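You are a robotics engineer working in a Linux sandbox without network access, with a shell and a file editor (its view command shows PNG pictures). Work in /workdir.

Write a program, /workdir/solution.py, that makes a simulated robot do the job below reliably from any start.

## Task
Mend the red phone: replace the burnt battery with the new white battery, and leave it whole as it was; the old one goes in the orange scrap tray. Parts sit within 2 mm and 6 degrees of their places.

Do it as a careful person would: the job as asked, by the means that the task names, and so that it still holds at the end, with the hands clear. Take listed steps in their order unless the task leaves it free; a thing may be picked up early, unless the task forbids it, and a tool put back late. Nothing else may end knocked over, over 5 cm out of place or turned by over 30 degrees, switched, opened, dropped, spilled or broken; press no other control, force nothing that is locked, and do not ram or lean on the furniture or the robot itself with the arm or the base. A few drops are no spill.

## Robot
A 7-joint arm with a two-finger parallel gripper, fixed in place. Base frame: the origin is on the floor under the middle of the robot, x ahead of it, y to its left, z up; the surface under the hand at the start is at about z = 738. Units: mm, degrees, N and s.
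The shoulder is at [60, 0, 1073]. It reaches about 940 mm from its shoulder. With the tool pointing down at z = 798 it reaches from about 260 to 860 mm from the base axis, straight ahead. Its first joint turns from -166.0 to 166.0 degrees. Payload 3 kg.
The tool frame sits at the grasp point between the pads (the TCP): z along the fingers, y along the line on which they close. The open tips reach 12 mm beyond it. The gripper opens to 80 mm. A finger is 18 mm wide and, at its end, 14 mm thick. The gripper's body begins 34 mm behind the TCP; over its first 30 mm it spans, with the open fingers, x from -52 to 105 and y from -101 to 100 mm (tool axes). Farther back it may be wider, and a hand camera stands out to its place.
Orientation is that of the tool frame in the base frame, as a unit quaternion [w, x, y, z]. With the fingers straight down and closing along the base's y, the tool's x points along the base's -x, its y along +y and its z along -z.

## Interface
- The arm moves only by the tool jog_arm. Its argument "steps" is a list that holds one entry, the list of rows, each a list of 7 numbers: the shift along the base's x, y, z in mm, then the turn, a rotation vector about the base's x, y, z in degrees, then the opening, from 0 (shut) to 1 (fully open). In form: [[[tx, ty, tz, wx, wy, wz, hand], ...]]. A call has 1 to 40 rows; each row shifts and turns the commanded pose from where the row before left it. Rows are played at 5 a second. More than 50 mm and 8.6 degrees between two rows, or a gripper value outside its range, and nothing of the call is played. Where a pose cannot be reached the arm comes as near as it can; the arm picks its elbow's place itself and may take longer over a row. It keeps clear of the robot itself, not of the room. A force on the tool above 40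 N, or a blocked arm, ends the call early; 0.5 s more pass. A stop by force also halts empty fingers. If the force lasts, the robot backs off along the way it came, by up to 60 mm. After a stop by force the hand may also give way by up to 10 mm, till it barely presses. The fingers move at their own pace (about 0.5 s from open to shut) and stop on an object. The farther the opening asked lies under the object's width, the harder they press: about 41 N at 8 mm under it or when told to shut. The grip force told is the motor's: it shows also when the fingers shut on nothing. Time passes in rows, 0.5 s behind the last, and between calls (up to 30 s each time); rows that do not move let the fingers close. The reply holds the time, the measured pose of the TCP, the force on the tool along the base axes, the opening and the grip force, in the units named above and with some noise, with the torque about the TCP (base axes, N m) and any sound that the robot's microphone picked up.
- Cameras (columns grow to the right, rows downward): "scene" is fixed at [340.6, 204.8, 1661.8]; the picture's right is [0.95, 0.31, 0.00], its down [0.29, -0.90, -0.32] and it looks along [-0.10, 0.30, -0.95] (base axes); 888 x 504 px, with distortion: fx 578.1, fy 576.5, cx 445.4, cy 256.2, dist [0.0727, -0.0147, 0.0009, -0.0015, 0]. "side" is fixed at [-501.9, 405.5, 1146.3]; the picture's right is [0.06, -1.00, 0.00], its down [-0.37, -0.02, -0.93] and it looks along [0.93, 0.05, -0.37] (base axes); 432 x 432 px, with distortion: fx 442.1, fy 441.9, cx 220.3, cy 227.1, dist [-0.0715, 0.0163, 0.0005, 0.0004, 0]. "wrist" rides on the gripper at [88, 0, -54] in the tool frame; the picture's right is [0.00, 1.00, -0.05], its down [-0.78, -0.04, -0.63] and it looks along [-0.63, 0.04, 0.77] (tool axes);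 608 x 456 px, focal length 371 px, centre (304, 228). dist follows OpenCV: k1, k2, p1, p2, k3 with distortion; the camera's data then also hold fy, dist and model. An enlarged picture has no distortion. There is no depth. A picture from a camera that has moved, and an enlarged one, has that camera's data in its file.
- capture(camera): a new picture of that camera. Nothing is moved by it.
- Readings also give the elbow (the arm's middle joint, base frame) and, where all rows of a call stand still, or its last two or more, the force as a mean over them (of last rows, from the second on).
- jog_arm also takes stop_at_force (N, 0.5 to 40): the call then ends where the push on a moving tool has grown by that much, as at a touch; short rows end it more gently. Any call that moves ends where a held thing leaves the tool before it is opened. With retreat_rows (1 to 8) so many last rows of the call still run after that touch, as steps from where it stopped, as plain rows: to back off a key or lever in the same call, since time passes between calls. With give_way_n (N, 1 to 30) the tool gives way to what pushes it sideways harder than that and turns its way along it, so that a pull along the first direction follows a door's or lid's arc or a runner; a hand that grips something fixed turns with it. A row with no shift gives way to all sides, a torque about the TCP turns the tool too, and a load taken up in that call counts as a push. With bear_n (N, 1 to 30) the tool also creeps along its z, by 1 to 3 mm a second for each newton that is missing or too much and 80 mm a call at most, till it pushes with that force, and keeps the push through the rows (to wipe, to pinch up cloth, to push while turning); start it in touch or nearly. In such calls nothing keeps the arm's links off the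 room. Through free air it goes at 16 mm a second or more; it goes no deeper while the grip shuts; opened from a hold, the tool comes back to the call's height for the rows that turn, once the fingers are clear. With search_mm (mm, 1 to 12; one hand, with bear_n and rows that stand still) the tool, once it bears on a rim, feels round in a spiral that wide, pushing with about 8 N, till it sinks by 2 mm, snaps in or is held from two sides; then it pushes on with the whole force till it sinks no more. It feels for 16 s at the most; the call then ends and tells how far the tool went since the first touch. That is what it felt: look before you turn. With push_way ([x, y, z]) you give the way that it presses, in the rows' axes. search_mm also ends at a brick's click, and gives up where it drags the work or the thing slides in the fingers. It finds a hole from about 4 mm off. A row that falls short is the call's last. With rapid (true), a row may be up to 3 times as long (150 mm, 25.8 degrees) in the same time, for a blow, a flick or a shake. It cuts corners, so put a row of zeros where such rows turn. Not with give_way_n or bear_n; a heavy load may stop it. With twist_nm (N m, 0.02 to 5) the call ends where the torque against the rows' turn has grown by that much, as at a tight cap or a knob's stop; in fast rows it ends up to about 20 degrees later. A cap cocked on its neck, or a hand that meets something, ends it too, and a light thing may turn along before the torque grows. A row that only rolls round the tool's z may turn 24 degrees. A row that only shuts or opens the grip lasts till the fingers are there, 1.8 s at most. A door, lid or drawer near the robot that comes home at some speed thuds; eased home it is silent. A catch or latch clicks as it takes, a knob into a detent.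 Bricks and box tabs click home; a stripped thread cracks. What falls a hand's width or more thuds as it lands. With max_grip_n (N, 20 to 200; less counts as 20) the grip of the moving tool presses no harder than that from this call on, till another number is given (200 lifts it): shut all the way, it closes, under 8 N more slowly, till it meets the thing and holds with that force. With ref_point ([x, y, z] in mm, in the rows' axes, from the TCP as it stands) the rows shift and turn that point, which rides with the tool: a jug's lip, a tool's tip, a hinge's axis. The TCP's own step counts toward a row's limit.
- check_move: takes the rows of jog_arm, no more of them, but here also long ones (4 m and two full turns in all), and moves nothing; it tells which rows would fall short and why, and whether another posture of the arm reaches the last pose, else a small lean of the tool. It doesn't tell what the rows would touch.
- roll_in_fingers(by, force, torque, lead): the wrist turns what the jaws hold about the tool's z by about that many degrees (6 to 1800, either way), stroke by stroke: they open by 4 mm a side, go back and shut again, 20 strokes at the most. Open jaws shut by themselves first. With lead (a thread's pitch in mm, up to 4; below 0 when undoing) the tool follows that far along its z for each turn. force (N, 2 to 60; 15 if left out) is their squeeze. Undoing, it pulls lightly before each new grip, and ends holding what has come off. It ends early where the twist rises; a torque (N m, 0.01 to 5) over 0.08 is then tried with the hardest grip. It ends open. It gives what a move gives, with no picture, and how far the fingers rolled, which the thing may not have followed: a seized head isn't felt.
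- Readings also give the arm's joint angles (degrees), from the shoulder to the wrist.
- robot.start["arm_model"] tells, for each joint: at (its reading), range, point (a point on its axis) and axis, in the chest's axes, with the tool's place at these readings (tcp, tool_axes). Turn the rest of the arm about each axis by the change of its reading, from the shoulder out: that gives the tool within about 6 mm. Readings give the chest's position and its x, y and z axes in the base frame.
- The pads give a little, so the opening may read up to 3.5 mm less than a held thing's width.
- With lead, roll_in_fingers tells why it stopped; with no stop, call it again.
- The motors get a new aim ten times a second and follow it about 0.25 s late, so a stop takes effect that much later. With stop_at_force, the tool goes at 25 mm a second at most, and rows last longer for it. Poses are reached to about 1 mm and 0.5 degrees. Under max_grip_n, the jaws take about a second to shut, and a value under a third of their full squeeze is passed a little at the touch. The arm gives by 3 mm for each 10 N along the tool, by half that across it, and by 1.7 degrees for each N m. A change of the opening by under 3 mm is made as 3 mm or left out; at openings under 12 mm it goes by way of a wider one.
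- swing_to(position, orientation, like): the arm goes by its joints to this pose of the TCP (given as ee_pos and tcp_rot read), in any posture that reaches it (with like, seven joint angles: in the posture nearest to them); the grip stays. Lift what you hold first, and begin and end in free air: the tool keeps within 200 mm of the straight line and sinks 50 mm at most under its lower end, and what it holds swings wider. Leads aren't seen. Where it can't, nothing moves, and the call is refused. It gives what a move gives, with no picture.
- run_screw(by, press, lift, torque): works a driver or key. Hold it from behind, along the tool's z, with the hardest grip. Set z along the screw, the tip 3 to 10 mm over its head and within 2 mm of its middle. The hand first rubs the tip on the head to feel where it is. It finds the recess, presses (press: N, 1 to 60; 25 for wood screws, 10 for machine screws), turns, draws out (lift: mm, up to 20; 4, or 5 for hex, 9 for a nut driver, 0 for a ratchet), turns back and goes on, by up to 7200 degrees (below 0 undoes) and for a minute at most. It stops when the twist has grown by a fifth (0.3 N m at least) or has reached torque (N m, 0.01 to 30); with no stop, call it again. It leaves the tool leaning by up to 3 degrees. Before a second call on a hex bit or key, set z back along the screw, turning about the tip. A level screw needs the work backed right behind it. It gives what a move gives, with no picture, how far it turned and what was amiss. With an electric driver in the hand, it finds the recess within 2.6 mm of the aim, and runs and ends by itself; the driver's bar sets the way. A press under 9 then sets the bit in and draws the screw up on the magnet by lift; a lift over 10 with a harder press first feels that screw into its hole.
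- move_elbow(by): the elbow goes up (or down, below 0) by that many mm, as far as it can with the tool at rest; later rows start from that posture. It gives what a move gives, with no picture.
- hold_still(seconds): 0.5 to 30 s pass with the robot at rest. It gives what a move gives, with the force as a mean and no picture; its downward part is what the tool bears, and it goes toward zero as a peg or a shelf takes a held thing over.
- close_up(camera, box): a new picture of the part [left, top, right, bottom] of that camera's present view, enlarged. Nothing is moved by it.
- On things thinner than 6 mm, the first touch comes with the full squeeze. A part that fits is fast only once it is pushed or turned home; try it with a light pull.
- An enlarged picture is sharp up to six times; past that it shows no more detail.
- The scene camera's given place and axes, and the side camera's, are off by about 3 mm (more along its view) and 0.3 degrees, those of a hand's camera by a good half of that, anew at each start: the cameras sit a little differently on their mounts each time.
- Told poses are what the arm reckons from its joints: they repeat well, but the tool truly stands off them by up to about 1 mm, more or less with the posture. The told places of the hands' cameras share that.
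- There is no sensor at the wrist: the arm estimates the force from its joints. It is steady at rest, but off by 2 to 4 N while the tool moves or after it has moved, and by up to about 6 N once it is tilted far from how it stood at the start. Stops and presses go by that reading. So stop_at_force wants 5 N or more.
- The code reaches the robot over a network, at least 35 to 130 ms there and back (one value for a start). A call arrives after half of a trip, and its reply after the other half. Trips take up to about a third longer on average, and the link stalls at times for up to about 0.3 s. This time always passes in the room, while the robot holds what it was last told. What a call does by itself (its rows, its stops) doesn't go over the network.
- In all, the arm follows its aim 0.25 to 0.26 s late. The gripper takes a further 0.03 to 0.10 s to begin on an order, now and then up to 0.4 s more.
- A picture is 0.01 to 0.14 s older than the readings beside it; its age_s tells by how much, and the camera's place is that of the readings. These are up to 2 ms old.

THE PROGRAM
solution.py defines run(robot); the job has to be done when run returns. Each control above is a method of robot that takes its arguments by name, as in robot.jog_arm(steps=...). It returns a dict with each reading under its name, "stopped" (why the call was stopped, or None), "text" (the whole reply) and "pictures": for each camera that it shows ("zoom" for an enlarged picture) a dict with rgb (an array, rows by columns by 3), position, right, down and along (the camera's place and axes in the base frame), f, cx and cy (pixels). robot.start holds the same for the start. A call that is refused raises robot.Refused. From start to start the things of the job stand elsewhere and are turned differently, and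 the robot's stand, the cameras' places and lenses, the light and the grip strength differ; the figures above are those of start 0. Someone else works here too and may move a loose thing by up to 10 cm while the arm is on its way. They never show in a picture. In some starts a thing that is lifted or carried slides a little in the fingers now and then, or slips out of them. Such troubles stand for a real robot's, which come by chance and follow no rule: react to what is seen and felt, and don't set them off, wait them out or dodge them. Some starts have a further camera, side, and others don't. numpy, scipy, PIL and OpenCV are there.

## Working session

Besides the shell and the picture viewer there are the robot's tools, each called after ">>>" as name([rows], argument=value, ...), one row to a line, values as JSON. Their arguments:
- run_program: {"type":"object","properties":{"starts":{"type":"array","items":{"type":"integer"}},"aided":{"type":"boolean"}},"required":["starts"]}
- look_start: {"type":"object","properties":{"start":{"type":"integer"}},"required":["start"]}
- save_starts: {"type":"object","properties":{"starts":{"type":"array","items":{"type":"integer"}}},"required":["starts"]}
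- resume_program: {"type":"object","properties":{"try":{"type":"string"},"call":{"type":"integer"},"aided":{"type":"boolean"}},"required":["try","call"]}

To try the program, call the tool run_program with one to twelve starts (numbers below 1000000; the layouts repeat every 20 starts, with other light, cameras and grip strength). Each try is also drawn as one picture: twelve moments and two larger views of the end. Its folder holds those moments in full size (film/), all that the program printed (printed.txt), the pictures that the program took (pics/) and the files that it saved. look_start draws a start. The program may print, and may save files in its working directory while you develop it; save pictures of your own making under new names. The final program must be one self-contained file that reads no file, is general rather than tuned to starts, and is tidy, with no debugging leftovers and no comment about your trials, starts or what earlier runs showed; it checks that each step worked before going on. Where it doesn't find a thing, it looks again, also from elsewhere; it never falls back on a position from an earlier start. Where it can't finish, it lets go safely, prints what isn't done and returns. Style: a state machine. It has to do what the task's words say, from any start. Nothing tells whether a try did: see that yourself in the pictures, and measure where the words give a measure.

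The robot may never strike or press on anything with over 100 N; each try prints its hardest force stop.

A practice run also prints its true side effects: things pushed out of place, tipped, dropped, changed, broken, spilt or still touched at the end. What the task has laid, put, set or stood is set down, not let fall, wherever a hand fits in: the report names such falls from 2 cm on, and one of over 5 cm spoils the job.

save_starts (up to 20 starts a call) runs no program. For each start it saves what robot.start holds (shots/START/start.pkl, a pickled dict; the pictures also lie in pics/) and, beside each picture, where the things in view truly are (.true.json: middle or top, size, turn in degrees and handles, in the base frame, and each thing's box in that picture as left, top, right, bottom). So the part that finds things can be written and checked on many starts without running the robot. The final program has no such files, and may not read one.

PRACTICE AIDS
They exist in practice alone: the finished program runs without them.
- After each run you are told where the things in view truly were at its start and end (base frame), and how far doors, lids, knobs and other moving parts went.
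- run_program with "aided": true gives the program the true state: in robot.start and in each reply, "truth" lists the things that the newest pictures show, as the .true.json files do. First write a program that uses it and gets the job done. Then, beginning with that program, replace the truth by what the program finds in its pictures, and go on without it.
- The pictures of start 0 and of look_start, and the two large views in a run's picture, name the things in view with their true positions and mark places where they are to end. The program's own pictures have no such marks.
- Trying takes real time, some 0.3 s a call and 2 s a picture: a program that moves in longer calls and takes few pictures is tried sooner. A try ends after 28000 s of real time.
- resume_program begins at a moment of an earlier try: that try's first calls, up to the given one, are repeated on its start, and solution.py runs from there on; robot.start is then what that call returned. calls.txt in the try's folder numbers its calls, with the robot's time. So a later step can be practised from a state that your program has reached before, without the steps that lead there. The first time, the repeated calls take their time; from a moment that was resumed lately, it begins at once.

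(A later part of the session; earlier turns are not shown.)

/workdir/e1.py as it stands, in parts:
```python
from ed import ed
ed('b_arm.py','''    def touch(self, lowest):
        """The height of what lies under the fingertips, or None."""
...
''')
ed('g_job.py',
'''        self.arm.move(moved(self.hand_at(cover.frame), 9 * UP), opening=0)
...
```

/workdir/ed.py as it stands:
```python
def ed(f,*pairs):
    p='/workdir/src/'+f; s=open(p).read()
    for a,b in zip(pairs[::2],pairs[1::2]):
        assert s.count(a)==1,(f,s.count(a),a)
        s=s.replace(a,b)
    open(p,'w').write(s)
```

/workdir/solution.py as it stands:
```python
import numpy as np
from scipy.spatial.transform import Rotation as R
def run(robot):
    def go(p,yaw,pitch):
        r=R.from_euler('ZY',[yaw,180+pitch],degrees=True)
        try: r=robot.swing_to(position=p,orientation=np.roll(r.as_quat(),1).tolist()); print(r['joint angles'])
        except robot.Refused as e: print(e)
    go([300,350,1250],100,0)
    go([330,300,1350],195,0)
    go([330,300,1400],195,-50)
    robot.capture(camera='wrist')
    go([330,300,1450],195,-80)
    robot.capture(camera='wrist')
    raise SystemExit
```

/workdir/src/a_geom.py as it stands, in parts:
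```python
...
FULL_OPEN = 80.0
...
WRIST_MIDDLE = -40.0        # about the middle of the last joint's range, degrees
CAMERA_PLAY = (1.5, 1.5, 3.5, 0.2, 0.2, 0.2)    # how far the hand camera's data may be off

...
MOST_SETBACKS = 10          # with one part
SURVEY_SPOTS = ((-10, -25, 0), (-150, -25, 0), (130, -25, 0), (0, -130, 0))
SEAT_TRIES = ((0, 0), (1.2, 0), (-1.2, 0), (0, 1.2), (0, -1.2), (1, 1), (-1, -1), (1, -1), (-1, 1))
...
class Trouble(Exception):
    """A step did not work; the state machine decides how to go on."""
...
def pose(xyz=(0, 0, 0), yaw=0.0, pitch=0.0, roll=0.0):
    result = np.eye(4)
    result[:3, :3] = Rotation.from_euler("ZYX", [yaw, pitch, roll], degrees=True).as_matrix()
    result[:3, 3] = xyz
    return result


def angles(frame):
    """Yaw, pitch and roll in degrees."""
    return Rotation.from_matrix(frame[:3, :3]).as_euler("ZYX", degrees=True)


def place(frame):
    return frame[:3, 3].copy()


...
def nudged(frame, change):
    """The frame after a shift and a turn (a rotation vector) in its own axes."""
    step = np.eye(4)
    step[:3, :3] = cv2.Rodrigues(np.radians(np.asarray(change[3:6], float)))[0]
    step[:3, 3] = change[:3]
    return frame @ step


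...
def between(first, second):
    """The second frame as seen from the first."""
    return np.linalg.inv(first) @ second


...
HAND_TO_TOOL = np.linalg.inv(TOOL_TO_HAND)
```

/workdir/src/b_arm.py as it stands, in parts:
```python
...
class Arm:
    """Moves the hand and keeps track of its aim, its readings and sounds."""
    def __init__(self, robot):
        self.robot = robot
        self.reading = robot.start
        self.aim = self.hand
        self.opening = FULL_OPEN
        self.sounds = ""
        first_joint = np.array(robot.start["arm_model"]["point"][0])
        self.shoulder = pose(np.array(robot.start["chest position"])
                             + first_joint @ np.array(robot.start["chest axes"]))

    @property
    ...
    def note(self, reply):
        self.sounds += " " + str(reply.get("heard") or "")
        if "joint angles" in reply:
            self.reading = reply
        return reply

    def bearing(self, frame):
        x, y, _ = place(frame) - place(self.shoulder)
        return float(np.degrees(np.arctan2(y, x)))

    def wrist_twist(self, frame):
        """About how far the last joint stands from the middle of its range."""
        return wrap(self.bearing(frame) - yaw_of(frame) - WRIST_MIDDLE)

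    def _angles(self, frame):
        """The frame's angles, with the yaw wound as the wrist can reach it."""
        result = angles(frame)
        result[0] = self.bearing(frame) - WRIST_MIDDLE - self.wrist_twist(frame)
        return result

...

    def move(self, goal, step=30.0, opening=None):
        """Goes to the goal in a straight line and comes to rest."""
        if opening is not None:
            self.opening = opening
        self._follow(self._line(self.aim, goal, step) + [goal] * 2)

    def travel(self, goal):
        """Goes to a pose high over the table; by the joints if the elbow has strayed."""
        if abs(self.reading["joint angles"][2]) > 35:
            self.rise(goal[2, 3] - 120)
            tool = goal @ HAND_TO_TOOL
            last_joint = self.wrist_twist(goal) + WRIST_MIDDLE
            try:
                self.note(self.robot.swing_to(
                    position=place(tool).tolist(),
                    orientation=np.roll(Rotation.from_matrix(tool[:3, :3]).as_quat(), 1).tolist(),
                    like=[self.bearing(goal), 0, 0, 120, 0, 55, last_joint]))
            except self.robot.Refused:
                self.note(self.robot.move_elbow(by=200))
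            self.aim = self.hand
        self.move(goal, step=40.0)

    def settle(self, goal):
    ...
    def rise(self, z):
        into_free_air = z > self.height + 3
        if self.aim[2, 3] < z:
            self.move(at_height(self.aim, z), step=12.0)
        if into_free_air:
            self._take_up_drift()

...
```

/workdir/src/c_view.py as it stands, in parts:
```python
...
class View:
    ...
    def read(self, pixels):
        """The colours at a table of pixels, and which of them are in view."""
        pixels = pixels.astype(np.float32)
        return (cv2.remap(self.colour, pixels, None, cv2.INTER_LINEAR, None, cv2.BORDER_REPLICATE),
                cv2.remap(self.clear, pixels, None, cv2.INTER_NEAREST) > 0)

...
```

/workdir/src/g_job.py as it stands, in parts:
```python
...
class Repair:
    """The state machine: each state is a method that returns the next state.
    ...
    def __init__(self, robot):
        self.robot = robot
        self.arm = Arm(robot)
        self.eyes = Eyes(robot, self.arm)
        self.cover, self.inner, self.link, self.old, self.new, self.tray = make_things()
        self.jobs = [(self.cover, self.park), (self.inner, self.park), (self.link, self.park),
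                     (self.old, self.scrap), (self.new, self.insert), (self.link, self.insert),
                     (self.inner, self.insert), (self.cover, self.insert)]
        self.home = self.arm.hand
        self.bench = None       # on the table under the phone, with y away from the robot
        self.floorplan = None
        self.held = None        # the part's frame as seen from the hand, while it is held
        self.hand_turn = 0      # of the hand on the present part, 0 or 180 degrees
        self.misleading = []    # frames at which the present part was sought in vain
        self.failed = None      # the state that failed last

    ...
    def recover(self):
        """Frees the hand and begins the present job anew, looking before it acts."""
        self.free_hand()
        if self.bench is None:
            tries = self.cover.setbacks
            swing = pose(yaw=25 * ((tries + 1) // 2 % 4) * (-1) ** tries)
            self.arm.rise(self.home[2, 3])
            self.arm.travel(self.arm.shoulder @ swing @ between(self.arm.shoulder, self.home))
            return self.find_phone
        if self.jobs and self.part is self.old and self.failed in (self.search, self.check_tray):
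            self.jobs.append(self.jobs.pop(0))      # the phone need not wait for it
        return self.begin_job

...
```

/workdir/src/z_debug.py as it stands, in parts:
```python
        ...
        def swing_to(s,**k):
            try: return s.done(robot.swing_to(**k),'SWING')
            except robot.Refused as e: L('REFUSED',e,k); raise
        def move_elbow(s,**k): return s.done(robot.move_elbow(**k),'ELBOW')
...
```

```bash
cd /workdir && cat > /tmp/a.py <<'E'
from ed import ed
ed('a_geom.py','''CAMERA_PLAY = (''','''MAST = (-163.0, 172.0)      # on the robot's stand
ROUND_THE_MAST = ((70, -40, 80, 80, 5, 130, 60),        # joint angles that lead the forearm
                  (75, -90, 45, 110, 5, 140, 40),       # from behind the mast to the front
                  (75, -90, -10, 140, 0, 140, 35),
                  (50, -30, 0, 135, 0, 75, 10))
CAMERA_PLAY = (''')
ed('b_arm.py','''        self.aim = self.hand
        self.opening = FULL_OPEN
        self.sounds = ""
        first_joint = np.array(robot.start["arm_model"]["point"][0])
        self.shoulder = pose(np.array(robot.start["chest position"])
                             + first_joint @ np.array(robot.start["chest axes"]))
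''','''        self.aim = self.home = self.hand
        self.opening = FULL_OPEN
        self.sounds = ""
        self.model = robot.start["arm_model"]
        self.chest = pose(robot.start["chest position"])
        self.chest[:3, :3] = np.transpose(robot.start["chest axes"])
        self.shoulder = self.chest @ pose(self.model["point"][0])
''','''    def _angles(self, frame):''','''    def _hand_at(self, joints):
        """The hand's pose at these joint angles."""
        hand, model = self.home, self.model
        for point, axis, first, now in reversed(
                list(zip(model["point"], model["axis"], model["at"], joints))):
            pivot = self.chest @ pose(point)
            hand = nudged(pivot, (0, 0, 0, *np.multiply(axis, now - first))) @ between(pivot, hand)
        return hand

    def _is_behind_mast(self):
        """The forearm's slim part runs about 95 mm to the left of its middle line."""
        elbow = self.reading["elbow"]
        x, y, _ = place(self.hand) - elbow
        forearm = pose(elbow, np.degrees(np.arctan2(y, x)))
        ahead, left, _ = place(between(forearm, pose((*MAST, 0))))
        return ahead > 0 and left < 95

    def _angles(self, frame):''','''    def move(self, goal, step=30.0''','''    def _swing(self, goal, joints):
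        """Goes to the goal in a posture like these joint angles, if the robot finds a way."""
        tool = goal @ HAND_TO_TOOL
        turn = np.roll(Rotation.from_matrix(tool[:3, :3]).as_quat(), 1)
        try:
            self.note(self.robot.swing_to(position=place(tool).tolist(),
                                          orientation=turn.tolist(), like=list(joints)))
        except self.robot.Refused:
            return
        self.aim = self.hand
        if self.reading["stopped"]:
            raise Trouble(self.reading["stopped"])

    def move(self, goal, step=30.0''','''        if abs(self.reading["joint angles"][2]) > 35:
            self.rise(goal[2, 3] - 120)
            tool = goal @ HAND_TO_TOOL
            last_joint = self.wrist_twist(goal) + WRIST_MIDDLE
            try:
                self.note(self.robot.swing_to(
                    position=place(tool).tolist(),
                    orientation=np.roll(Rotation.from_matrix(tool[:3, :3]).as_quat(), 1).tolist(),
                    like=[self.bearing(goal), 0, 0, 120, 0, 55, last_joint]))
            except self.robot.Refused:
                self.note(self.robot.move_elbow(by=200))
            self.aim = self.hand
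        self.move(goal, step=40.0)
''','''        has_strayed = abs(self.reading["joint angles"][2]) > 35
        if self._is_behind_mast():
            for joints in ROUND_THE_MAST:
                self._swing(self._hand_at(joints), joints)
        if has_strayed:
            self.rise(goal[2, 3] - 120)
            last_joint = self.wrist_twist(goal) + WRIST_MIDDLE
            self._swing(goal, (self.bearing(goal), 0, 0, 120, 0, 55, last_joint))
        self.move(goal, step=40.0)
''')
ed('g_job.py','''        self.home = self.arm.hand
''','','''            tries = self.cover.setbacks
            swing = pose(yaw=25 * ((tries + 1) // 2 % 4) * (-1) ** tries)
            self.arm.rise(self.home[2, 3])
            self.arm.travel(self.arm.shoulder @ swing @ between(self.arm.shoulder, self.home))
            return self.find_phone
''','''            bearing = LOOKOUTS[(self.cover.setbacks - 1) % len(LOOKOUTS)]
            self.arm.rise(self.arm.home[2, 3])
            self.arm.travel(self.arm.shoulder @ pose(yaw=bearing) @ pose((480, 0, 0)))
            return self.find_phone
''')
ed('a_geom.py','''SURVEY_SPOTS =''','''LOOKOUTS = (70, 35, 0, -35, -70)    # bearings from which to look for the phone, degrees
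SURVEY_SPOTS =''')
E
python3 -c "exec(open('/tmp/a.py').read())"
cat src/*.py > solution.py; cat >> solution.py <<'E'
def _stop(self):
    print('joints',self.arm.reading['joint angles'],self.arm.reading['time'])
Repair.measure_phone=_stop
E
```

```text
(no output)
```

>>> run_program(starts=[1,56,1003,1005,1021,1028,1031,1059,1079,1081], aided=true)

```text
start 1: the program ran to its end; ended at 13 s after 9 calls; force stops 0; side effects: none; picture: runs/034_start1/film.png
truly, at the start (base frame, mm): white battery middle [55.0, 666.0, 752.0], turned -36.0 degrees; red back cover middle [245.0, 630.0, 767.0], turned -38.0 degrees; scrap top [389.0, 516.0, 742.0], turned -39.0 degrees
truly, at the end (base frame, mm): white battery middle [55.0, 666.0, 752.0], turned -36.0 degrees; red back cover middle [245.0, 630.0, 767.0], turned -38.0 degrees; scrap top [389.0, 516.0, 742.0], turned -39.0 degrees; orange scrap tray middle [389.0, 516.0, 754.0], turned -39.0 degrees; green parts mat middle [78.0, 724.0, 744.0], turned -26.0 degrees; leaflet middle [463.0, 856.0, 863.0], turned -42.0 degrees
joints [64.1, 26.4, 12.0, 80.4, 2.0, 94.7, 15.0] 12.9

start 56: the program ran to its end; ended at 15 s after 9 calls; force stops 0; side effects: none; picture: runs/034_start56/film.png
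truly, at the start (base frame, mm): white battery middle [70.0, 533.0, 750.0], turned -11.0 degrees; red back cover middle [238.0, 477.0, 765.0], turned -45.0 degrees; scrap top [281.0, 300.0, 741.0], turned -4.0 degrees; green parts mat middle [108.0, 590.0, 742.0], turned -32.0 degrees; red buzzer motor middle [-161.0, 681.0, 749.0], turned -45.0 degrees
truly, at the end (base frame, mm): white battery middle [70.0, 533.0, 750.0], turned -11.0 degrees; red back cover middle [238.0, 477.0, 765.0], turned -45.0 degrees; scrap top [281.0, 300.0, 741.0], turned -4.0 degrees; green parts mat middle [108.0, 590.0, 742.0], turned -32.0 degrees; orange scrap tray middle [281.0, 300.0, 753.0], turned -4.0 degrees; leaflet middle [437.0, 701.0, 868.0], turned -56.0 degrees
joints [77.8, -2.1, -10.5, 119.5, 14.4, 81.1, 24.9] 15.0

start 1003: the program ran to its end; ended at 4 s after 4 calls; force stops 0; side effects: none; picture: runs/034_start1003/film.png
truly, at the start (base frame, mm): white battery middle [129.0, 670.0, 758.0], turned -59.0 degrees; red back cover middle [327.0, 518.0, 774.0], turned -51.0 degrees; scrap top [457.0, 383.0, 749.0], turned -51.0 degrees
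truly, at the end (base frame, mm): white battery middle [129.0, 670.0, 758.0], turned -59.0 degrees; red back cover middle [327.0, 518.0, 774.0], turned -51.0 degrees; scrap top [457.0, 383.0, 749.0], turned -51.0 degrees; orange scrap tray middle [457.0, 383.0, 760.0], turned -51.0 degrees; green parts mat middle [183.0, 698.0, 750.0], turned -60.0 degrees; leaflet middle [551.0, 671.0, 872.0], turned -53.0 degrees
joints [79.1, 14.2, -17.9, 99.0, 11.2, 88.4, 25.6] 4.4

start 1005: the program ran to its end; ended at 5 s after 4 calls; force stops 0; side effects: none; picture: runs/034_start1005/film.png
truly, at the start (base frame, mm): white battery middle [100.0, 650.0, 757.0], turned -26.0 degrees; red back cover middle [307.0, 580.0, 773.0], turned -44.0 degrees; scrap top [463.0, 475.0, 747.0], turned -22.0 degrees
truly, at the end (base frame, mm): white battery middle [100.0, 650.0, 757.0], turned -26.0 degrees; red back cover middle [307.0, 580.0, 773.0], turned -44.0 degrees; scrap top [463.0, 475.0, 747.0], turned -22.0 degrees; orange scrap tray middle [463.0, 475.0, 758.0], turned -22.0 degrees; green parts mat middle [138.0, 699.0, 749.0], turned -36.0 degrees; leaflet middle [552.0, 779.0, 874.0], turned -37.0 degrees
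joints [58.9, 19.1, 10.2, 90.9, 1.6, 89.7, 17.6] 4.5

start 1021: the program ran to its end; ended at 6 s after 5 calls; force stops 0; side effects: none; picture: runs/034_start1021/film.png
truly, at the start (base frame, mm): white battery middle [55.0, 666.0, 752.0], turned -36.0 degrees; red back cover middle [245.0, 630.0, 767.0], turned -38.0 degrees; scrap top [389.0, 516.0, 742.0], turned -39.0 degrees; green parts mat middle [78.0, 724.0, 744.0], turned -26.0 degrees
truly, at the end (base frame, mm): white battery middle [55.0, 666.0, 752.0], turned -36.0 degrees; red back cover middle [245.0, 630.0, 767.0], turned -38.0 degrees; scrap top [389.0, 516.0, 742.0], turned -39.0 degrees; green parts mat middle [78.0, 724.0, 744.0], turned -26.0 degrees; orange scrap tray middle [389.0, 516.0, 754.0], turned -39.0 degrees; leaflet middle [463.0, 856.0, 863.0], turned -42.0 degrees
joints [74.5, 25.2, 0.8, 81.5, 3.8, 92.2, 16.0] 5.4

start 1028: the program ran to its end; ended at 5 s after 4 calls; force stops 0; side effects: none; picture: runs/034_start1028/film.png
truly, at the start (base frame, mm): white battery middle [109.0, 723.0, 749.0], turned 119.0 degrees; red back cover middle [330.0, 628.0, 764.0], turned -45.0 degrees; scrap top [375.0, 415.0, 740.0], turned -42.0 degrees
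truly, at the end (base frame, mm): white battery middle [109.0, 723.0, 749.0], turned 119.0 degrees; red back cover middle [330.0, 628.0, 764.0], turned -45.0 degrees; scrap top [375.0, 415.0, 740.0], turned -42.0 degrees; green parts mat middle [168.0, 760.0, 741.0], turned -57.0 degrees; orange scrap tray middle [375.0, 415.0, 752.0], turned -42.0 degrees; leaflet middle [520.0, 857.0, 859.0], turned -41.0 degrees
joints [61.4, 30.2, 8.7, 73.4, 2.9, 93.8, 23.8] 4.7

start 1031: the program ran to its end; ended at 6 s after 5 calls; force stops 0; side effects: none; picture: runs/034_start1031/film.png
truly, at the start (base frame, mm): white battery middle [86.0, 682.0, 750.0], turned 120.0 degrees; red back cover middle [310.0, 549.0, 765.0], turned -51.0 degrees; scrap top [424.0, 415.0, 741.0], turned -66.0 degrees
truly, at the end (base frame, mm): white battery middle [86.0, 682.0, 750.0], turned 120.0 degrees; red back cover middle [310.0, 549.0, 765.0], turned -51.0 degrees; scrap top [424.0, 415.0, 741.0], turned -66.0 degrees; orange scrap tray middle [424.0, 415.0, 751.0], turned -66.0 degrees; green parts mat middle [137.0, 729.0, 742.0], turned -45.0 degrees; leaflet middle [541.0, 733.0, 867.0], turned -43.0 degrees
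joints [43.6, 15.1, 23.1, 98.8, 6.3, 83.1, 23.8] 5.2

start 1059: the program ran to its end; ended at 5 s after 4 calls; force stops 0; side effects: none; picture: runs/034_start1059/film.png
truly, at the start (base frame, mm): white battery middle [67.0, 584.0, 758.0], turned -13.0 degrees; red back cover middle [234.0, 539.0, 774.0], turned -38.0 degrees; scrap top [361.0, 415.0, 749.0], turned -41.0 degrees; green parts mat middle [87.0, 647.0, 750.0], turned -19.0 degrees
truly, at the end (base frame, mm): white battery middle [67.0, 584.0, 758.0], turned -13.0 degrees; red back cover middle [234.0, 539.0, 774.0], turned -38.0 degrees; scrap top [361.0, 415.0, 749.0], turned -41.0 degrees; green parts mat middle [87.0, 647.0, 750.0], turned -19.0 degrees; orange scrap tray middle [361.0, 415.0, 759.0], turned -41.0 degrees; leaflet middle [439.0, 722.0, 871.0], turned -38.0 degrees
joints [62.7, 12.4, 11.5, 100.9, 3.1, 91.9, 15.3] 4.7

start 1079: the program ran to its end; ended at 4 s after 4 calls; force stops 0; side effects: none; picture: runs/034_start1079/film.png
truly, at the start (base frame, mm): white battery middle [67.0, 584.0, 758.0], turned -13.0 degrees; red back cover middle [234.0, 539.0, 774.0], turned -38.0 degrees; scrap top [361.0, 415.0, 749.0], turned -41.0 degrees; green parts mat middle [87.0, 647.0, 750.0], turned -19.0 degrees; red buzzer motor middle [-174.0, 732.0, 758.0], turned -50.0 degrees; camera module middle [-116.0, 760.0, 758.0], turned -50.0 degrees
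truly, at the end (base frame, mm): white battery middle [67.0, 584.0, 758.0], turned -13.0 degrees; red back cover middle [234.0, 539.0, 774.0], turned -38.0 degrees; scrap top [361.0, 415.0, 749.0], turned -41.0 degrees; orange scrap tray middle [361.0, 415.0, 759.0], turned -41.0 degrees; green parts mat middle [87.0, 647.0, 750.0], turned -19.0 degrees; leaflet middle [439.0, 722.0, 871.0], turned -38.0 degrees
joints [62.8, 7.2, 10.6, 107.1, 3.4, 85.6, 19.5] 4.3

start 1081: the program ran to its end; ended at 4 s after 4 calls; force stops 0; side effects: none; picture: runs/034_start1081/film.png
truly, at the start (base frame, mm): white battery middle [55.0, 666.0, 752.0], turned -36.0 degrees; red back cover middle [245.0, 630.0, 767.0], turned -38.0 degrees; scrap top [389.0, 516.0, 742.0], turned -39.0 degrees; red buzzer motor middle [-147.0, 781.0, 751.0], turned -39.0 degrees; camera module middle [-91.0, 824.0, 752.0], turned -39.0 degrees; green parts mat middle [78.0, 724.0, 744.0], turned -26.0 degrees
truly, at the end (base frame, mm): white battery middle [55.0, 666.0, 752.0], turned -36.0 degrees; red back cover middle [245.0, 630.0, 767.0], turned -38.0 degrees; scrap top [389.0, 516.0, 742.0], turned -39.0 degrees; orange scrap tray middle [389.0, 516.0, 754.0], turned -39.0 degrees; green parts mat middle [78.0, 724.0, 744.0], turned -26.0 degrees; leaflet middle [463.0, 856.0, 863.0], turned -42.0 degrees
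joints [91.9, 27.7, -23.8, 80.7, 14.5, 95.4, 17.8] 4.3
```

```bash
cd /workdir && cat runs/034_start56/log.txt; cat src/*.py > solution.py
```

```text
find_phone red back cover
   1 PIC 0 T[238. 477. 770.][-45.   0.   0.] tilt 0 ['stopped', 'text', 'taken', 'truth', 'pictures']
   spot cover [1.0, 0.57] [240.  472.  771.5][132.   0.   0.] 0.6s
   2 PIC 1 T[238. 477. 770.][-45.   0.   0.] tilt 0 
   spot cover [0.85, 0.51] [224.  468.  771.5][150.   0.   0.] 0.6s
   3 4.3 SWING [-361.8   37.9 1284. ][ 88.2 -19.4 -36.4] F [ 1.2  1.2 -1.6] w 80.0 0.0 J-41,79,59   
   4 6.3 SWING [-181.5  -43.9 1269.8][ 57.4 -36.  -29.4] F [0.6 1.1 0.6] w 80.0 0.1 J-54,52,88   
REFUSED it found no way there; nothing moved {'position': [82.7658109277354, -30.91261079367568, 1243.8567327879484], 'orientation': [-0.12070476170025857, -0.34683266395680945, 0.9298860172866882, -0.021200437972073067], 'like': [75, -90, -10, 140, 0, 140, 35]}
   5 11.9 SWING [ 313.2  301.9 1150. ][40.   0.  -0.1] F [ 0.3 -0.5 -1.5] w 80.0 0.0 J-30,1,10   
   6 13.8 SWING [ 191.6  450.3 1057.2][38.9 22.9  4.3] F [0.1 0.6 0.2] w 80.0 0.0 J-2,-10,25   
   7 15.0  [ 192.7  450.1 1058.5][38.8 22.9  4.3] F [ 0.  -0.2  0.4] w 80.0 0.1 J-2,-10,25   
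   8 PIC 2 T[238. 477. 770.][-45.   0.   0.] tilt 0 
   spot cover [1.0, 0.41] [234.8 473.3 771.5][-48.   0.   0.] 0.1s
   fit cover 0.98 [235.7 474.7 771.5][-44.7   0.    0. ] s 0.965 0.0s
measure_phone red back cover
```

>>> run_program(starts=[100,101,102,103,104,105,106,107,108,109,110,111], aided=true)

```text
start 100: the program ran to its end; ended at 490 s after 285 calls; force stops 0; side effects: none; picture: runs/035_start100/film.png
truly, at the start (base frame, mm): white battery middle [88.0, 589.0, 751.0], turned 123.0 degrees; red back cover middle [272.0, 558.0, 766.0], turned -39.0 degrees; scrap top [388.0, 396.0, 742.0], turned -40.0 degrees; orange scrap tray middle [388.0, 396.0, 752.0], turned -40.0 degrees; leaflet middle [472.0, 769.0, 867.0], turned -29.0 degrees; green parts mat middle [130.0, 639.0, 743.0], turned -40.0 degrees
truly, at the end (base frame, mm): white battery middle [275.0, 556.0, 765.0], turned -39.0 degrees; red back cover middle [272.0, 558.0, 766.0], turned -39.0 degrees; burnt battery middle [387.0, 396.0, 744.0], turned 5.0 degrees; scrap top [388.0, 395.0, 742.0], turned -40.0 degrees; green parts mat middle [130.0, 640.0, 743.0], turned -41.0 degrees; orange scrap tray middle [388.0, 395.0, 752.0], turned -40.0 degrees; leaflet middle [472.0, 769.0, 867.0], turned -29.0 degrees
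orange ribbon link, park: stopped in row 13: the held thing left the tool
The battery is replaced and the phone is whole.

start 101: the program ran to its end; ended at 498 s after 293 calls; force stops 0; side effects: none; picture: runs/035_start101/film.png
truly, at the start (base frame, mm): white battery middle [55.0, 666.0, 752.0], turned -36.0 degrees; red back cover middle [245.0, 630.0, 767.0], turned -38.0 degrees; scrap top [389.0, 516.0, 742.0], turned -39.0 degrees; orange scrap tray middle [389.0, 516.0, 754.0], turned -39.0 degrees
truly, at the end (base frame, mm): white battery middle [247.0, 629.0, 766.0], turned -38.0 degrees; red back cover middle [245.0, 630.0, 767.0], turned -38.0 degrees; burnt battery middle [384.0, 514.0, 745.0], turned 6.0 degrees; scrap top [389.0, 516.0, 743.0], turned -39.0 degrees; green parts mat middle [78.0, 724.0, 744.0], turned -26.0 degrees; orange scrap tray middle [389.0, 516.0, 754.0], turned -39.0 degrees; leaflet middle [463.0, 856.0, 863.0], turned -42.0 degrees
black inner cover, park: stopped in row 10: the held thing left the tool
The battery is replaced and the phone is whole.

start 102: the program ran to its end; ended at 471 s after 273 calls; force stops 0; side effects: none; picture: runs/035_start102/film.png
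truly, at the start (base frame, mm): white battery middle [527.0, 360.0, 758.0], turned 69.0 degrees; red back cover middle [608.0, 164.0, 774.0], turned -90.0 degrees; scrap top [494.0, 36.0, 749.0], turned -87.0 degrees; orange scrap tray middle [494.0, 36.0, 760.0], turned -87.0 degrees
truly, at the end (base frame, mm): white battery middle [608.0, 161.0, 772.0], turned -90.0 degrees; red back cover middle [608.0, 164.0, 774.0], turned -89.0 degrees; burnt battery middle [496.0, 36.0, 751.0], turned -132.0 degrees; scrap top [494.0, 36.0, 749.0], turned -87.0 degrees; orange scrap tray middle [494.0, 36.0, 760.0], turned -87.0 degrees; green parts mat middle [592.0, 351.0, 751.0], turned -100.0 degrees; leaflet middle [874.0, 141.0, 871.0], turned -87.0 degrees
white battery, insert: stopped in row 6: the held thing left the tool
The battery is replaced and the phone is whole.

start 103: the program ran to its end; ended at 442 s after 260 calls; force stops 0; side effects: none; picture: runs/035_start103/film.png
truly, at the start (base frame, mm): white battery middle [129.0, 670.0, 758.0], turned -59.0 degrees; red back cover middle [327.0, 518.0, 774.0], turned -51.0 degrees; scrap top [457.0, 383.0, 749.0], turned -51.0 degrees; orange scrap tray middle [457.0, 383.0, 760.0], turned -51.0 degrees
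truly, at the end (base frame, mm): white battery middle [329.0, 516.0, 773.0], turned -51.0 degrees; red back cover middle [327.0, 518.0, 774.0], turned -51.0 degrees; burnt battery middle [459.0, 385.0, 752.0], turned -96.0 degrees; scrap top [457.0, 383.0, 749.0], turned -51.0 degrees; orange scrap tray middle [457.0, 383.0, 760.0], turned -51.0 degrees; green parts mat middle [183.0, 698.0, 750.0], turned -60.0 degrees; leaflet middle [551.0, 671.0, 872.0], turned -53.0 degrees
The battery is replaced and the phone is whole.

start 104: the program ran to its end; ended at 922 s after 380 calls; force stops 0; side effects: none; picture: runs/035_start104/film.png
truly, at the start (base frame, mm): white battery middle [77.0, 614.0, 757.0], turned -55.0 degrees; red back cover middle [291.0, 556.0, 772.0], turned -43.0 degrees; scrap top [371.0, 373.0, 748.0], turned -53.0 degrees; green parts mat middle [123.0, 651.0, 749.0], turned -54.0 degrees; camera module middle [-25.0, 775.0, 759.0], turned -50.0 degrees; gold aerial block middle [48.0, 804.0, 757.0], turned -50.0 degrees; white headphone jack middle [-140.0, 805.0, 758.0], turned -50.0 degrees; blue parts mat middle [-24.0, 832.0, 750.0], turned -50.0 degrees; square shield can middle [7.0, 853.0, 757.0], turned -50.0 degrees; orange flex link middle [-87.0, 849.0, 757.0], turned -50.0 degrees; narrow blue board middle [93.0, 867.0, 757.0], turned -50.0 degrees
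truly, at the end (base frame, mm): white battery middle [293.0, 554.0, 771.0], turned -43.0 degrees; red back cover middle [291.0, 556.0, 772.0], turned -43.0 degrees; burnt battery middle [336.0, 460.0, 754.0], turned -55.0 degrees; scrap top [373.0, 369.0, 748.0], turned -55.0 degrees; orange scrap tray middle [373.0, 369.0, 760.0], turned -55.0 degrees; green parts mat middle [123.0, 651.0, 749.0], turned -54.0 degrees; leaflet middle [465.0, 780.0, 874.0], turned -43.0 degrees
burnt battery, scrap: stopped in row 7: the held thing left the tool
burnt battery, locate: it is not felt where it was seen
burnt battery, locate: it is not felt where it was seen
burnt battery, locate: it is not where it was
burnt battery, locate: it is not where it was
burnt battery, locate: it is not where it was
burnt battery, locate: it is not where it was
burnt battery, search: it is not seen anywhere
white battery, lift: stopped in row 4: the held thing left the tool
burnt battery, locate: it is not where it was
burnt battery, locate: it is not where it was
burnt battery, locate: it is not where it was
Not done: scrap the burnt battery

start 105: the program ran to its end; ended at 473 s after 264 calls; force stops 0; side effects: none; picture: runs/035_start105/film.png
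truly, at the start (base frame, mm): white battery middle [100.0, 650.0, 757.0], turned -26.0 degrees; red back cover middle [307.0, 580.0, 773.0], turned -44.0 degrees; scrap top [463.0, 475.0, 747.0], turned -22.0 degrees; orange scrap tray middle [463.0, 475.0, 758.0], turned -22.0 degrees; leaflet middle [552.0, 779.0, 874.0], turned -37.0 degrees
truly, at the end (base frame, mm): white battery middle [309.0, 578.0, 771.0], turned -44.0 degrees; red back cover middle [307.0, 580.0, 773.0], turned -44.0 degrees; burnt battery middle [462.0, 475.0, 750.0], turned -68.0 degrees; scrap top [463.0, 475.0, 747.0], turned -22.0 degrees; green parts mat middle [138.0, 699.0, 749.0], turned -36.0 degrees; gold aerial block middle [33.0, 858.0, 756.0], turned -50.0 degrees; camera module middle [-36.0, 832.0, 757.0], turned -50.0 degrees; narrow blue board middle [74.0, 918.0, 756.0], turned -50.0 degrees; red buzzer motor middle [-96.0, 803.0, 757.0], turned -50.0 degrees; square shield can middle [-9.0, 908.0, 755.0], turned -50.0 degrees; blue parts mat middle [-38.0, 888.0, 749.0], turned -50.0 degrees
The battery is replaced and the phone is whole.

start 106: the program ran to its end; ended at 440 s after 255 calls; force stops 0; side effects: none; picture: runs/035_start106/film.png
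truly, at the start (base frame, mm): white battery middle [166.0, 556.0, 751.0], turned 160.0 degrees; red back cover middle [327.0, 487.0, 766.0], turned -49.0 degrees; scrap top [361.0, 312.0, 741.0], turned -12.0 degrees; green parts mat middle [201.0, 605.0, 743.0], turned -33.0 degrees; orange scrap tray middle [361.0, 312.0, 752.0], turned -12.0 degrees; gold aerial block middle [74.0, 788.0, 751.0], turned -46.0 degrees
truly, at the end (base frame, mm): white battery middle [329.0, 486.0, 764.0], turned -49.0 degrees; red back cover middle [327.0, 487.0, 766.0], turned -48.0 degrees; burnt battery middle [360.0, 313.0, 744.0], turned -57.0 degrees; scrap top [361.0, 312.0, 741.0], turned -12.0 degrees; orange scrap tray middle [361.0, 312.0, 752.0], turned -12.0 degrees; green parts mat middle [201.0, 605.0, 743.0], turned -33.0 degrees; leaflet middle [492.0, 710.0, 862.0], turned -45.0 degrees
burnt battery, scrap: stopped in row 3: the held thing left the tool
The battery is replaced and the phone is whole.

start 107: the program ran to its end; ended at 475 s after 281 calls; force stops 0; side effects: none; picture: runs/035_start107/film.png
truly, at the start (base frame, mm): white battery middle [129.0, 590.0, 747.0], turned -65.0 degrees; red back cover middle [323.0, 462.0, 763.0], turned -47.0 degrees; scrap top [387.0, 272.0, 738.0], turned -50.0 degrees; orange scrap tray middle [387.0, 272.0, 750.0], turned -50.0 degrees
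truly, at the end (base frame, mm): white battery middle [325.0, 460.0, 762.0], turned -47.0 degrees; red back cover middle [323.0, 462.0, 763.0], turned -47.0 degrees; burnt battery middle [383.0, 273.0, 741.0], turned -5.0 degrees; scrap top [387.0, 272.0, 738.0], turned -50.0 degrees; orange scrap tray middle [387.0, 272.0, 750.0], turned -50.0 degrees; green parts mat middle [175.0, 635.0, 739.0], turned -48.0 degrees; leaflet middle [569.0, 636.0, 866.0], turned -44.0 degrees
The battery is replaced and the phone is whole.

start 108: the program ran to its end; ended at 471 s after 274 calls; force stops 0; side effects: none; picture: runs/035_start108/film.png
truly, at the start (base frame, mm): white battery middle [109.0, 723.0, 749.0], turned 119.0 degrees; red back cover middle [330.0, 628.0, 764.0], turned -45.0 degrees; scrap top [375.0, 415.0, 740.0], turned -42.0 degrees; orange scrap tray middle [375.0, 415.0, 752.0], turned -42.0 degrees
truly, at the end (base frame, mm): white battery middle [332.0, 627.0, 763.0], turned -46.0 degrees; red back cover middle [330.0, 628.0, 764.0], turned -45.0 degrees; burnt battery middle [376.0, 420.0, 742.0], turned -87.0 degrees; scrap top [374.0, 415.0, 740.0], turned -42.0 degrees; green parts mat middle [168.0, 760.0, 741.0], turned -57.0 degrees; orange scrap tray middle [374.0, 415.0, 752.0], turned -42.0 degrees; leaflet middle [520.0, 857.0, 859.0], turned -41.0 degrees
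orange ribbon link, grip: a finger landed on something
The battery is replaced and the phone is whole.

start 109: the program ran to its end; ended at 456 s after 265 calls; force stops 0; side effects: none; picture: runs/035_start109/film.png
truly, at the start (base frame, mm): white battery middle [132.0, 714.0, 751.0], turned 125.0 degrees; red back cover middle [296.0, 638.0, 768.0], turned -44.0 degrees; scrap top [434.0, 524.0, 742.0], turned -37.0 degrees; orange scrap tray middle [434.0, 524.0, 753.0], turned -37.0 degrees
truly, at the end (base frame, mm): white battery middle [298.0, 636.0, 766.0], turned -44.0 degrees; red back cover middle [296.0, 638.0, 768.0], turned -44.0 degrees; burnt battery middle [436.0, 526.0, 744.0], turned -82.0 degrees; scrap top [434.0, 524.0, 742.0], turned -37.0 degrees; green parts mat middle [169.0, 768.0, 743.0], turned -31.0 degrees; orange scrap tray middle [434.0, 524.0, 753.0], turned -37.0 degrees; leaflet middle [500.0, 824.0, 869.0], turned -43.0 degrees
The battery is replaced and the phone is whole.

start 110: the program ran to its end; ended at 507 s after 298 calls; force stops 0; side effects: none; picture: runs/035_start110/film.png
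truly, at the start (base frame, mm): white battery middle [117.0, 532.0, 750.0], turned 117.0 degrees; red back cover middle [292.0, 443.0, 767.0], turned -52.0 degrees; scrap top [397.0, 318.0, 741.0], turned -62.0 degrees; green parts mat middle [162.0, 569.0, 742.0], turned -53.0 degrees; red buzzer motor middle [-20.0, 708.0, 750.0], turned -66.0 degrees; camera module middle [42.0, 719.0, 750.0], turned -66.0 degrees; gold aerial block middle [111.0, 725.0, 749.0], turned -66.0 degrees; blue parts mat middle [55.0, 769.0, 742.0], turned -66.0 degrees; square shield can middle [86.0, 779.0, 748.0], turned -66.0 degrees; narrow blue board middle [163.0, 768.0, 749.0], turned -66.0 degrees; orange flex link middle [5.0, 801.0, 748.0], turned -66.0 degrees
truly, at the end (base frame, mm): white battery middle [294.0, 441.0, 765.0], turned -52.0 degrees; red back cover middle [292.0, 443.0, 767.0], turned -52.0 degrees; burnt battery middle [400.0, 316.0, 743.0], turned -16.0 degrees; scrap top [397.0, 318.0, 741.0], turned -62.0 degrees; orange scrap tray middle [397.0, 318.0, 751.0], turned -62.0 degrees; green parts mat middle [162.0, 570.0, 742.0], turned -53.0 degrees; leaflet middle [497.0, 654.0, 861.0], turned -52.0 degrees
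orange ribbon link, insert: stopped in row 6: the held thing left the tool
orange ribbon link, locate: it is not felt where it was seen
The battery is replaced and the phone is whole.

start 111: the program ran to its end; ended at 537 s after 307 calls; force stops 0; side effects: none; picture: runs/035_start111/film.png
truly, at the start (base frame, mm): white battery middle [86.0, 682.0, 750.0], turned 120.0 degrees; red back cover middle [310.0, 549.0, 765.0], turned -51.0 degrees; scrap top [424.0, 415.0, 741.0], turned -66.0 degrees; green parts mat middle [137.0, 729.0, 742.0], turned -45.0 degrees
truly, at the end (base frame, mm): white battery middle [312.0, 547.0, 764.0], turned -50.0 degrees; orange ribbon link middle [144.0, 638.0, 744.0], turned 45.0 degrees; black inner cover middle [312.0, 374.0, 741.0], turned -51.0 degrees; red back cover middle [228.0, 475.0, 742.0], turned -51.0 degrees; burnt battery middle [423.0, 414.0, 743.0], turned -20.0 degrees; scrap top [424.0, 415.0, 741.0], turned -66.0 degrees; orange scrap tray middle [424.0, 415.0, 751.0], turned -66.0 degrees; leaflet middle [541.0, 733.0, 867.0], turned -43.0 degrees
orange ribbon link, insert: stopped in row 4: the held thing left the tool
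orange ribbon link, grip: the fingers shut to 2.3 mm
orange ribbon link, locate: it is not where it was
orange ribbon link, locate: it is not where it was
orange ribbon link, locate: it is not where it was
orange ribbon link, locate: it is not where it was
orange ribbon link, locate: it is not where it was
orange ribbon link, locate: it is not where it was
orange ribbon link, locate: it is not where it was
orange ribbon link, locate: it is not where it was
orange ribbon link, locate: it is not where it was
Not done: insert the orange ribbon link, insert the black inner cover, insert the red back cover
```

```bash
cd /workdir; for s in 100 101 102 104 106 110 111; do echo == $s; grep -B5 "^TROUBLE stopped" runs/035_start$s/log.txt | cut -c1-170; done
```

```text
== 100
   76 PIC 17 T[ 2.6 -0.7 14.4][0. 0. 0.] tilt 1 
   check_hold [-38.5   0.8   3.2][-0.5  1.7  0.3] True 0.6s
   77 143.7  [41.   0.  13.2][ 0.3  0.1 -0. ] F [0.7 1.8 1.6] w 11.8 28.0 J32,0,104   
park orange ribbon link
   78 147.0  [-109.3  -33.1   12.7][93.2 -1.4 -0.5] F [-0.1  0.9  2.6] w 0.0 19.1 J36,18,41  stopped in row 13: the held thing left the tool; t 
TROUBLE stopped in row 13: the held thing left the tool
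== 101
   59 109.5  [ 34.5 106.4  13.8][179.8   0.1  -0.1] F [ 0.3  0.4 -0.5] w 47.7 25.8 J57,14,-66   
   60 PIC 14 T[ 36.  106.1  18.2][0.5 0.  0. ] tilt 0 
   check_hold [-0.5 -0.1  5.8][-179.8    0.1   -0.2] True 0.8s
   61 111.5  [ 34.4 106.4  13.9][179.8   0.1  -0.1] F [ 0.3  0.4 -0.5] w 47.7 25.3 J57,14,-66   
   62 113.8  [ 33.8 106.1 -19.5][179.8   0.1  -0.3] F [ 0.7 -0.7  0.9] w 41.9 0.0 J60,14,-66  stopped in row 10: the held thing left the tool; t 
TROUBLE stopped in row 10: the held thing left the tool
== 102
   126 PIC 27 T[-197.1  -78.8   -3. ][158.6   0.    0. ] tilt 0 
   check_hold [0.1 0.1 4.6][ 0.1  0.2 -0.1] True 0.5s
   127 237.6  [-197.   -79.9   12.2][158.2   0.    0.2] F [-0.3 -0.7 -0.7] w 38.5 28.5 J38,35,-7   
insert white battery
   128 239.7  [-141.9  -57.6   12.4][114.9  -0.2   0.1] F [-0.9  0.4 -1.5] w 0.0 0.0 J33,26,25  stopped in row 6: the held thing left the tool; th 
TROUBLE stopped in row 6: the held thing left the tool
== 104
   100 PIC 21 T[ 1.8  0.6 11.2][0.9 0.  0. ] tilt 0 
   check_hold [-0.2  0.3  4.6][179.9  -0.5  -0.4] True 0.7s
   101 189.9  [ 3.   0.1 12.1][179.9  -0.   -0.1] F [-0.3 -1.   0.3] w 38.6 27.4 J34,16,-57   
scrap burnt battery
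   102 192.0  [160.9 -53.6  12.2][-152.    -0.5   -0.4] F [-0.3 -1.1 -1.3] w 0.9 0.1 J25,22,-96  stopped in row 7: the held thing left the tool; th 
TROUBLE stopped in row 7: the held thing left the tool
--
lift white battery
   198 536.9  [-194.8 -106.7   -6.9][168.4  -0.1   0.1] F [ 0.  -0.2 -1.8] w 38.6 27.9 J41,25,-18   
   199 PIC 55 T[-194.8 -106.6   -2.8][-11.1   0.    0. ] tilt 0 
   check_hold [0.3 0.2 4.2][179.9  -0.2  -0.1] True 0.4s
   200 538.7  [-194.4 -106.7   12.6][168.4  -0.1   0.1] F [-0.9  0.1 -1.1] w 22.8 0.0 J38,26,-18  stopped in row 4: the held thing left the tool; th 
TROUBLE stopped in row 4: the held thing left the tool
== 106
   check_hold [ 0.  -0.2  3. ][-179.9    0.5   -0.3] True 0.9s
   spot tray [0.72, 0.57] [156.5 -91.6  -5.6][-145.9    0.     0. ] 0.0s
   fit tray 0.90 [152.  -91.4  -5.6][-143.3    0.     0. ] s 0.994 0.0s
   108 205.3  [151.7 -91.8  13.5][172.3   0.5  -0.1] F [-1.2  1.3 -0.5] w 38.2 25.7 J18,19,-61   
   109 206.3  [151.9 -91.9   3.4][172.    0.5  -0.1] F [-1.5  1.9  1. ] w 20.0 0.1 J19,17,-59  stopped in row 3: the held thing left the tool; th 
TROUBLE stopped in row 3: the held thing left the tool
== 110
   176 PIC 32 T[-188.6  -37.6  -11.8][179.9   0.    0. ] tilt 0 
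   check_hold [-40.1  -0.    3.3][ 0.3  0.  -0.5] True 0.6s
   177 320.6  [-228.2  -36.4   11.8][179.9   0.1   0.1] F [ 0.   0.1 -0.1] w 12.9 32.7 J36,19,-31   
insert orange ribbon link
   178 322.2  [-165.1  -28.5   11.4][138.2  -0.1   0.2] F [ 0.9 -0.6  0.3] w 0.0 25.6 J30,12,1  stopped in row 6: the held thing left the tool; th 
TROUBLE stopped in row 6: the held thing left the tool
== 111
   161 PIC 32 T[-206.1  -64.5  -11.2][104.4   0.    0. ] tilt 0 
   check_hold [-38.1  -0.3   3.6][-0.2  0.   0.6] True 0.5s
   162 299.6  [-216.3  -27.8   11.8][105.    0.2   0.1] F [-0.5 -0.6 -1. ] w 12.2 24.5 J49,12,35   
insert orange ribbon link
   163 301.1  [-145.2  -19.8   11.3][75.9 -0.2  0.1] F [ 0.   1.7 -1.6] w 0.0 7.3 J42,6,56  stopped in row 4: the held thing left the tool; th 
TROUBLE stopped in row 4: the held thing left the tool
```

```bash
cd /workdir && n=$(grep -n "^TROUBLE" runs/035_start104/log.txt | head -1 | cut -d: -f1); sed -n "$n,$((n+75))p" runs/035_start104/log.txt | cut -c1-150 | tr -s ' '
```

```text
TROUBLE stopped in row 7: the held thing left the tool
recover burnt battery
 103 193.2 [161.1 -54.1 22.5][-152. -0.5 -0.4] F [-0.9 -0.2 -1.1] w 0.9 0.1 J24,24,-97 
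begin_job burnt battery
search burnt battery
 104 194.3 [161.2 -53.4 31.8][-152. -0.5 -0.4] F [-0.2 0. 0.6] w 0.9 0.0 J22,25,-98 
 105 198.9 [-16.5 -51.4 287.4][88.2 19.4 3. ] F [ 0.2 -1.1 0.5] w 79.6 0.0 J14,22,24 
 106 PIC 22 T[ 97.9 -37.4 3.2][-5.1 0. 0. ] tilt 25 
 spot tray [0.99, 0.5] [183. -72. -5.6][78. 0. 0.] 0.1s
 fit tray 0.89 [186.8 -77.6 -5.6][80.4 0. 0. ] s 1.051 0.0s
 spot battery [0.9, 0.63] [102. -38. -18.7][0. 0. 0.] 2.9s
 fit battery 0.85 [102. -37.1 -18.7][-1.3 0. 0. ] s 1.000 0.1s
 fit battery 0.10 [-68.4 236.8 -18.7][55.3 0. 0. ] s 1.000 0.1s
 fit battery 0.33 [ -55.7 -122.6 -18.7][52.8 0. 0. ] s 1.000 0.1s
 fit battery 0.32 [ 53.4 -135.7 -18.7][143.2 0. 0. ] s 1.000 0.1s
locate burnt battery
 107 206.4 [101.7 -37.2 21.6][178.7 0.3 -0.1] F [-1.1 -0.8 -0.1] w 79.6 0.0 J27,22,-61 
 108 PIC 23 T[ 97.9 -37.4 3.2][-5.1 0. 0. ] tilt 25 
 109 207.8 [101.5 -72.5 21.5][178.7 0.3 -0.2] F [-0.2 0.6 0.1] w 79.6 0.2 J23,23,-59 
 110 PIC 24 T[ 97.9 -37.4 3.2][-5.1 0. 0. ] tilt 25 
 sight battery 0.96 [ 96.7 -37.3 -9.2][ -5.7 -24.9 -0.5] s 1.000 28.1s
 111 237.8 [ 96.8 -37.2 21.9][174.2 25. 0. ] F [-1.1 -1.1 1.5] w 15.6 0.1 J30,12,-36 
 112 241.8 [ 96.7 -36.8 -8.2][174.2 25. 0.1] F [-1.1 -0.7 0.4] w 0.0 0.1 J34,11,-34 stopped in row 17: touch; the commanded pose now l 
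 113 243.0 [ 96.8 -37.3 -10.1][174.2 25. 0.1] F [-1.2 -1.2 0.8] w 0.0 0.0 J34,11,-34 
 114 245.7 [ 96.4 -37. -15.4][174.2 25. 0.1] F [-1.4 -0.4 3.3] w 0.0 0.0 J34,11,-34 
TROUBLE it is not felt where it was seen
recover burnt battery
 115 247.3 [ 96.8 -37.3 11.4][174.4 25.1 0.6] F [-0.3 0.3 -0.2] w 0.0 0.0 J31,12,-36 
begin_job burnt battery
 116 248.7 [ 96.8 -37.4 31.3][174.5 25.1 0.7] F [-0.6 0.9 -0.3] w 0.0 0.1 J29,13,-37 
 117 252.1 [-16.7 -51.7 287.5][88.2 19.5 2.8] F [-0.2 -0.1 0.4] w 80.0 0.1 J13,15,23 
 118 PIC 25 T[ 98.6 -38.1 -13.8][-11.1 0. 0. ] tilt 14 
 spot tray [0.99, 0.49] [186. -75. -5.6][78. 0. 0.] 0.1s
 fit tray 0.94 [189.5 -77.9 -5.6][79.3 0. 0. ] s 1.047 0.0s
locate burnt battery
 119 256.2 [ 96.4 -37.5 29.9][-5.7 -0. -0.1] F [0. 0. 0.5] w 80.0 0.2 J23,-3,107 
 120 PIC 26 T[ 98.6 -38.1 -13.8][-11.1 0. 0. ] tilt 14 
 121 257.7 [ 93.4 -72.5 30.8][-5.7 -0.1 0. ] F [-0.2 1.5 1.1] w 80.0 0.0 J20,-3,108 
 122 PIC 27 T[ 98.6 -38.1 -13.8][-11.1 0. 0. ] tilt 14 
 sight battery 0.90 [ 98.9 -38.9 -21.6][-11.5 14.3 -2.8] s 1.000 5.7s
 123 265.1 [115.5 -42.7 30.8][-11.6 8.8 -1.8] F [ 0.3 -0.3 0.1] w 24.0 0.0 J22,4,96 
 124 269.1 [116. -41.7 -17.6][-11.6 8.8 -1.8] F [-0.8 -1.2 1.8] w 0.0 0.1 J29,5,94 stopped in row 17: touch; the commanded pose now l 
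 125 270.2 [116. -42. -17.6][-11.6 8.7 -1.6] F [-1. -0.9 5.6] w 0.0 0.0 J29,5,94 
TROUBLE it is not felt where it was seen
recover burnt battery
 126 271.8 [116. -42.8 11.4][-11.6 8.8 -1.8] F [-0.1 -0.1 0.7] w 0.0 0.1 J25,4,95 
begin_job burnt battery
 127 273.2 [116.2 -42.8 31.9][-11.6 8.8 -1.8] F [-0.7 -1.1 0. ] w 0.0 0.0 J22,4,96 
 128 277.1 [-16. -52.2 287.7][88.2 19.4 3. ] F [ 0. -0.1 -0.8] w 79.6 0.1 J13,20,24 
 129 PIC 28 T[ 98.6 -38.1 -13.8][-11.1 0. 0. ] tilt 14 
 spot tray [1.0, 0.54] [186. -78. -5.6][78. 0. 0.] 0.1s
 fit tray 0.72 [191.2 -79.7 -5.6][78.2 0. 0. ] s 1.059 0.0s
locate burnt battery
 130 280.9 [ 99.1 -39.4 18.2][168.7 0.2 0. ] F [-0.4 -0.1 0.1] w 79.6 0.1 J26,19,-52 
 131 PIC 29 T[ 98.6 -38.1 -13.8][-11.1 0. 0. ] tilt 14 
 132 282.4 [ 92.3 -73.3 19.4][168.7 0.2 0. ] F [0.1 0.1 0.5] w 79.6 0.0 J23,20,-50 
 133 PIC 30 T[ 98.6 -38.1 -13.8][-11.1 0. 0. ] tilt 14 
 sight battery 0.00 None s 1.000 34.2s
TROUBLE it is not where it was
recover burnt battery
 134 313.6 [ 92.3 -73.2 29.3][168.7 0.2 0. ] F [ 0. -1.2 0.1] w 79.6 0.0 J21,21,-51 
begin_job burnt battery
search burnt battery
 135 314.8 [ 92.1 -73.4 31.7][168.7 0.2 0. ] F [-0.7 -1.3 -0.4] w 79.6 0.1 J21,21,-51 
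 136 318.4 [-16.8 -52. 287.5][88.2 19.3 3. ] F [-0.8 -0.4 -0.3] w 79.6 0.0 J14,21,24 
 137 PIC 31 T[ 98.6 -38.1 -13.8][-11.1 0. 0. ] tilt 14 
 spot tray [1.0, 0.54] [189. -78. -5.6][78. 0. 0.] 0.1s
 fit tray 0.71 [191.8 -80. -5.6][78.2 0. 0. ] s 1.063 0.0s
 spot battery [0.64, 0.63] [142. -32. -18.7][-144. 0. 0.] 2.9s
 fit battery 0.31 [143.3 -31.1 -18.7][-144.1 0. 0. ] s 1.000 0.1s
 fit battery 0.00 [-72. 238. -18.7][54. 0. 0.] s 1.000 0.0s
 fit battery 0.32 [ -55.5 -122.4 -18.7][52.7 0. 0. ] s 1.000 0.1s
 fit battery 0.73 [100.1 -40.6 -18.7][-14.5 0. 0. ] s 1.000 0.1s
 138 323.6 [-156.6 -51.9 287.3][88.2 19.2 2.9] F [-0.5 -1.1 0.2] w 79.6 0.0 J27,25,38 
 139 PIC 32 T[ 98.6 -38.1 -13.8][-11.1 0. 0. ] tilt 14 
 spot battery [0.65, 0.63] [ 100. -130. -18.7][66. 0. 0.] 2.8s
```

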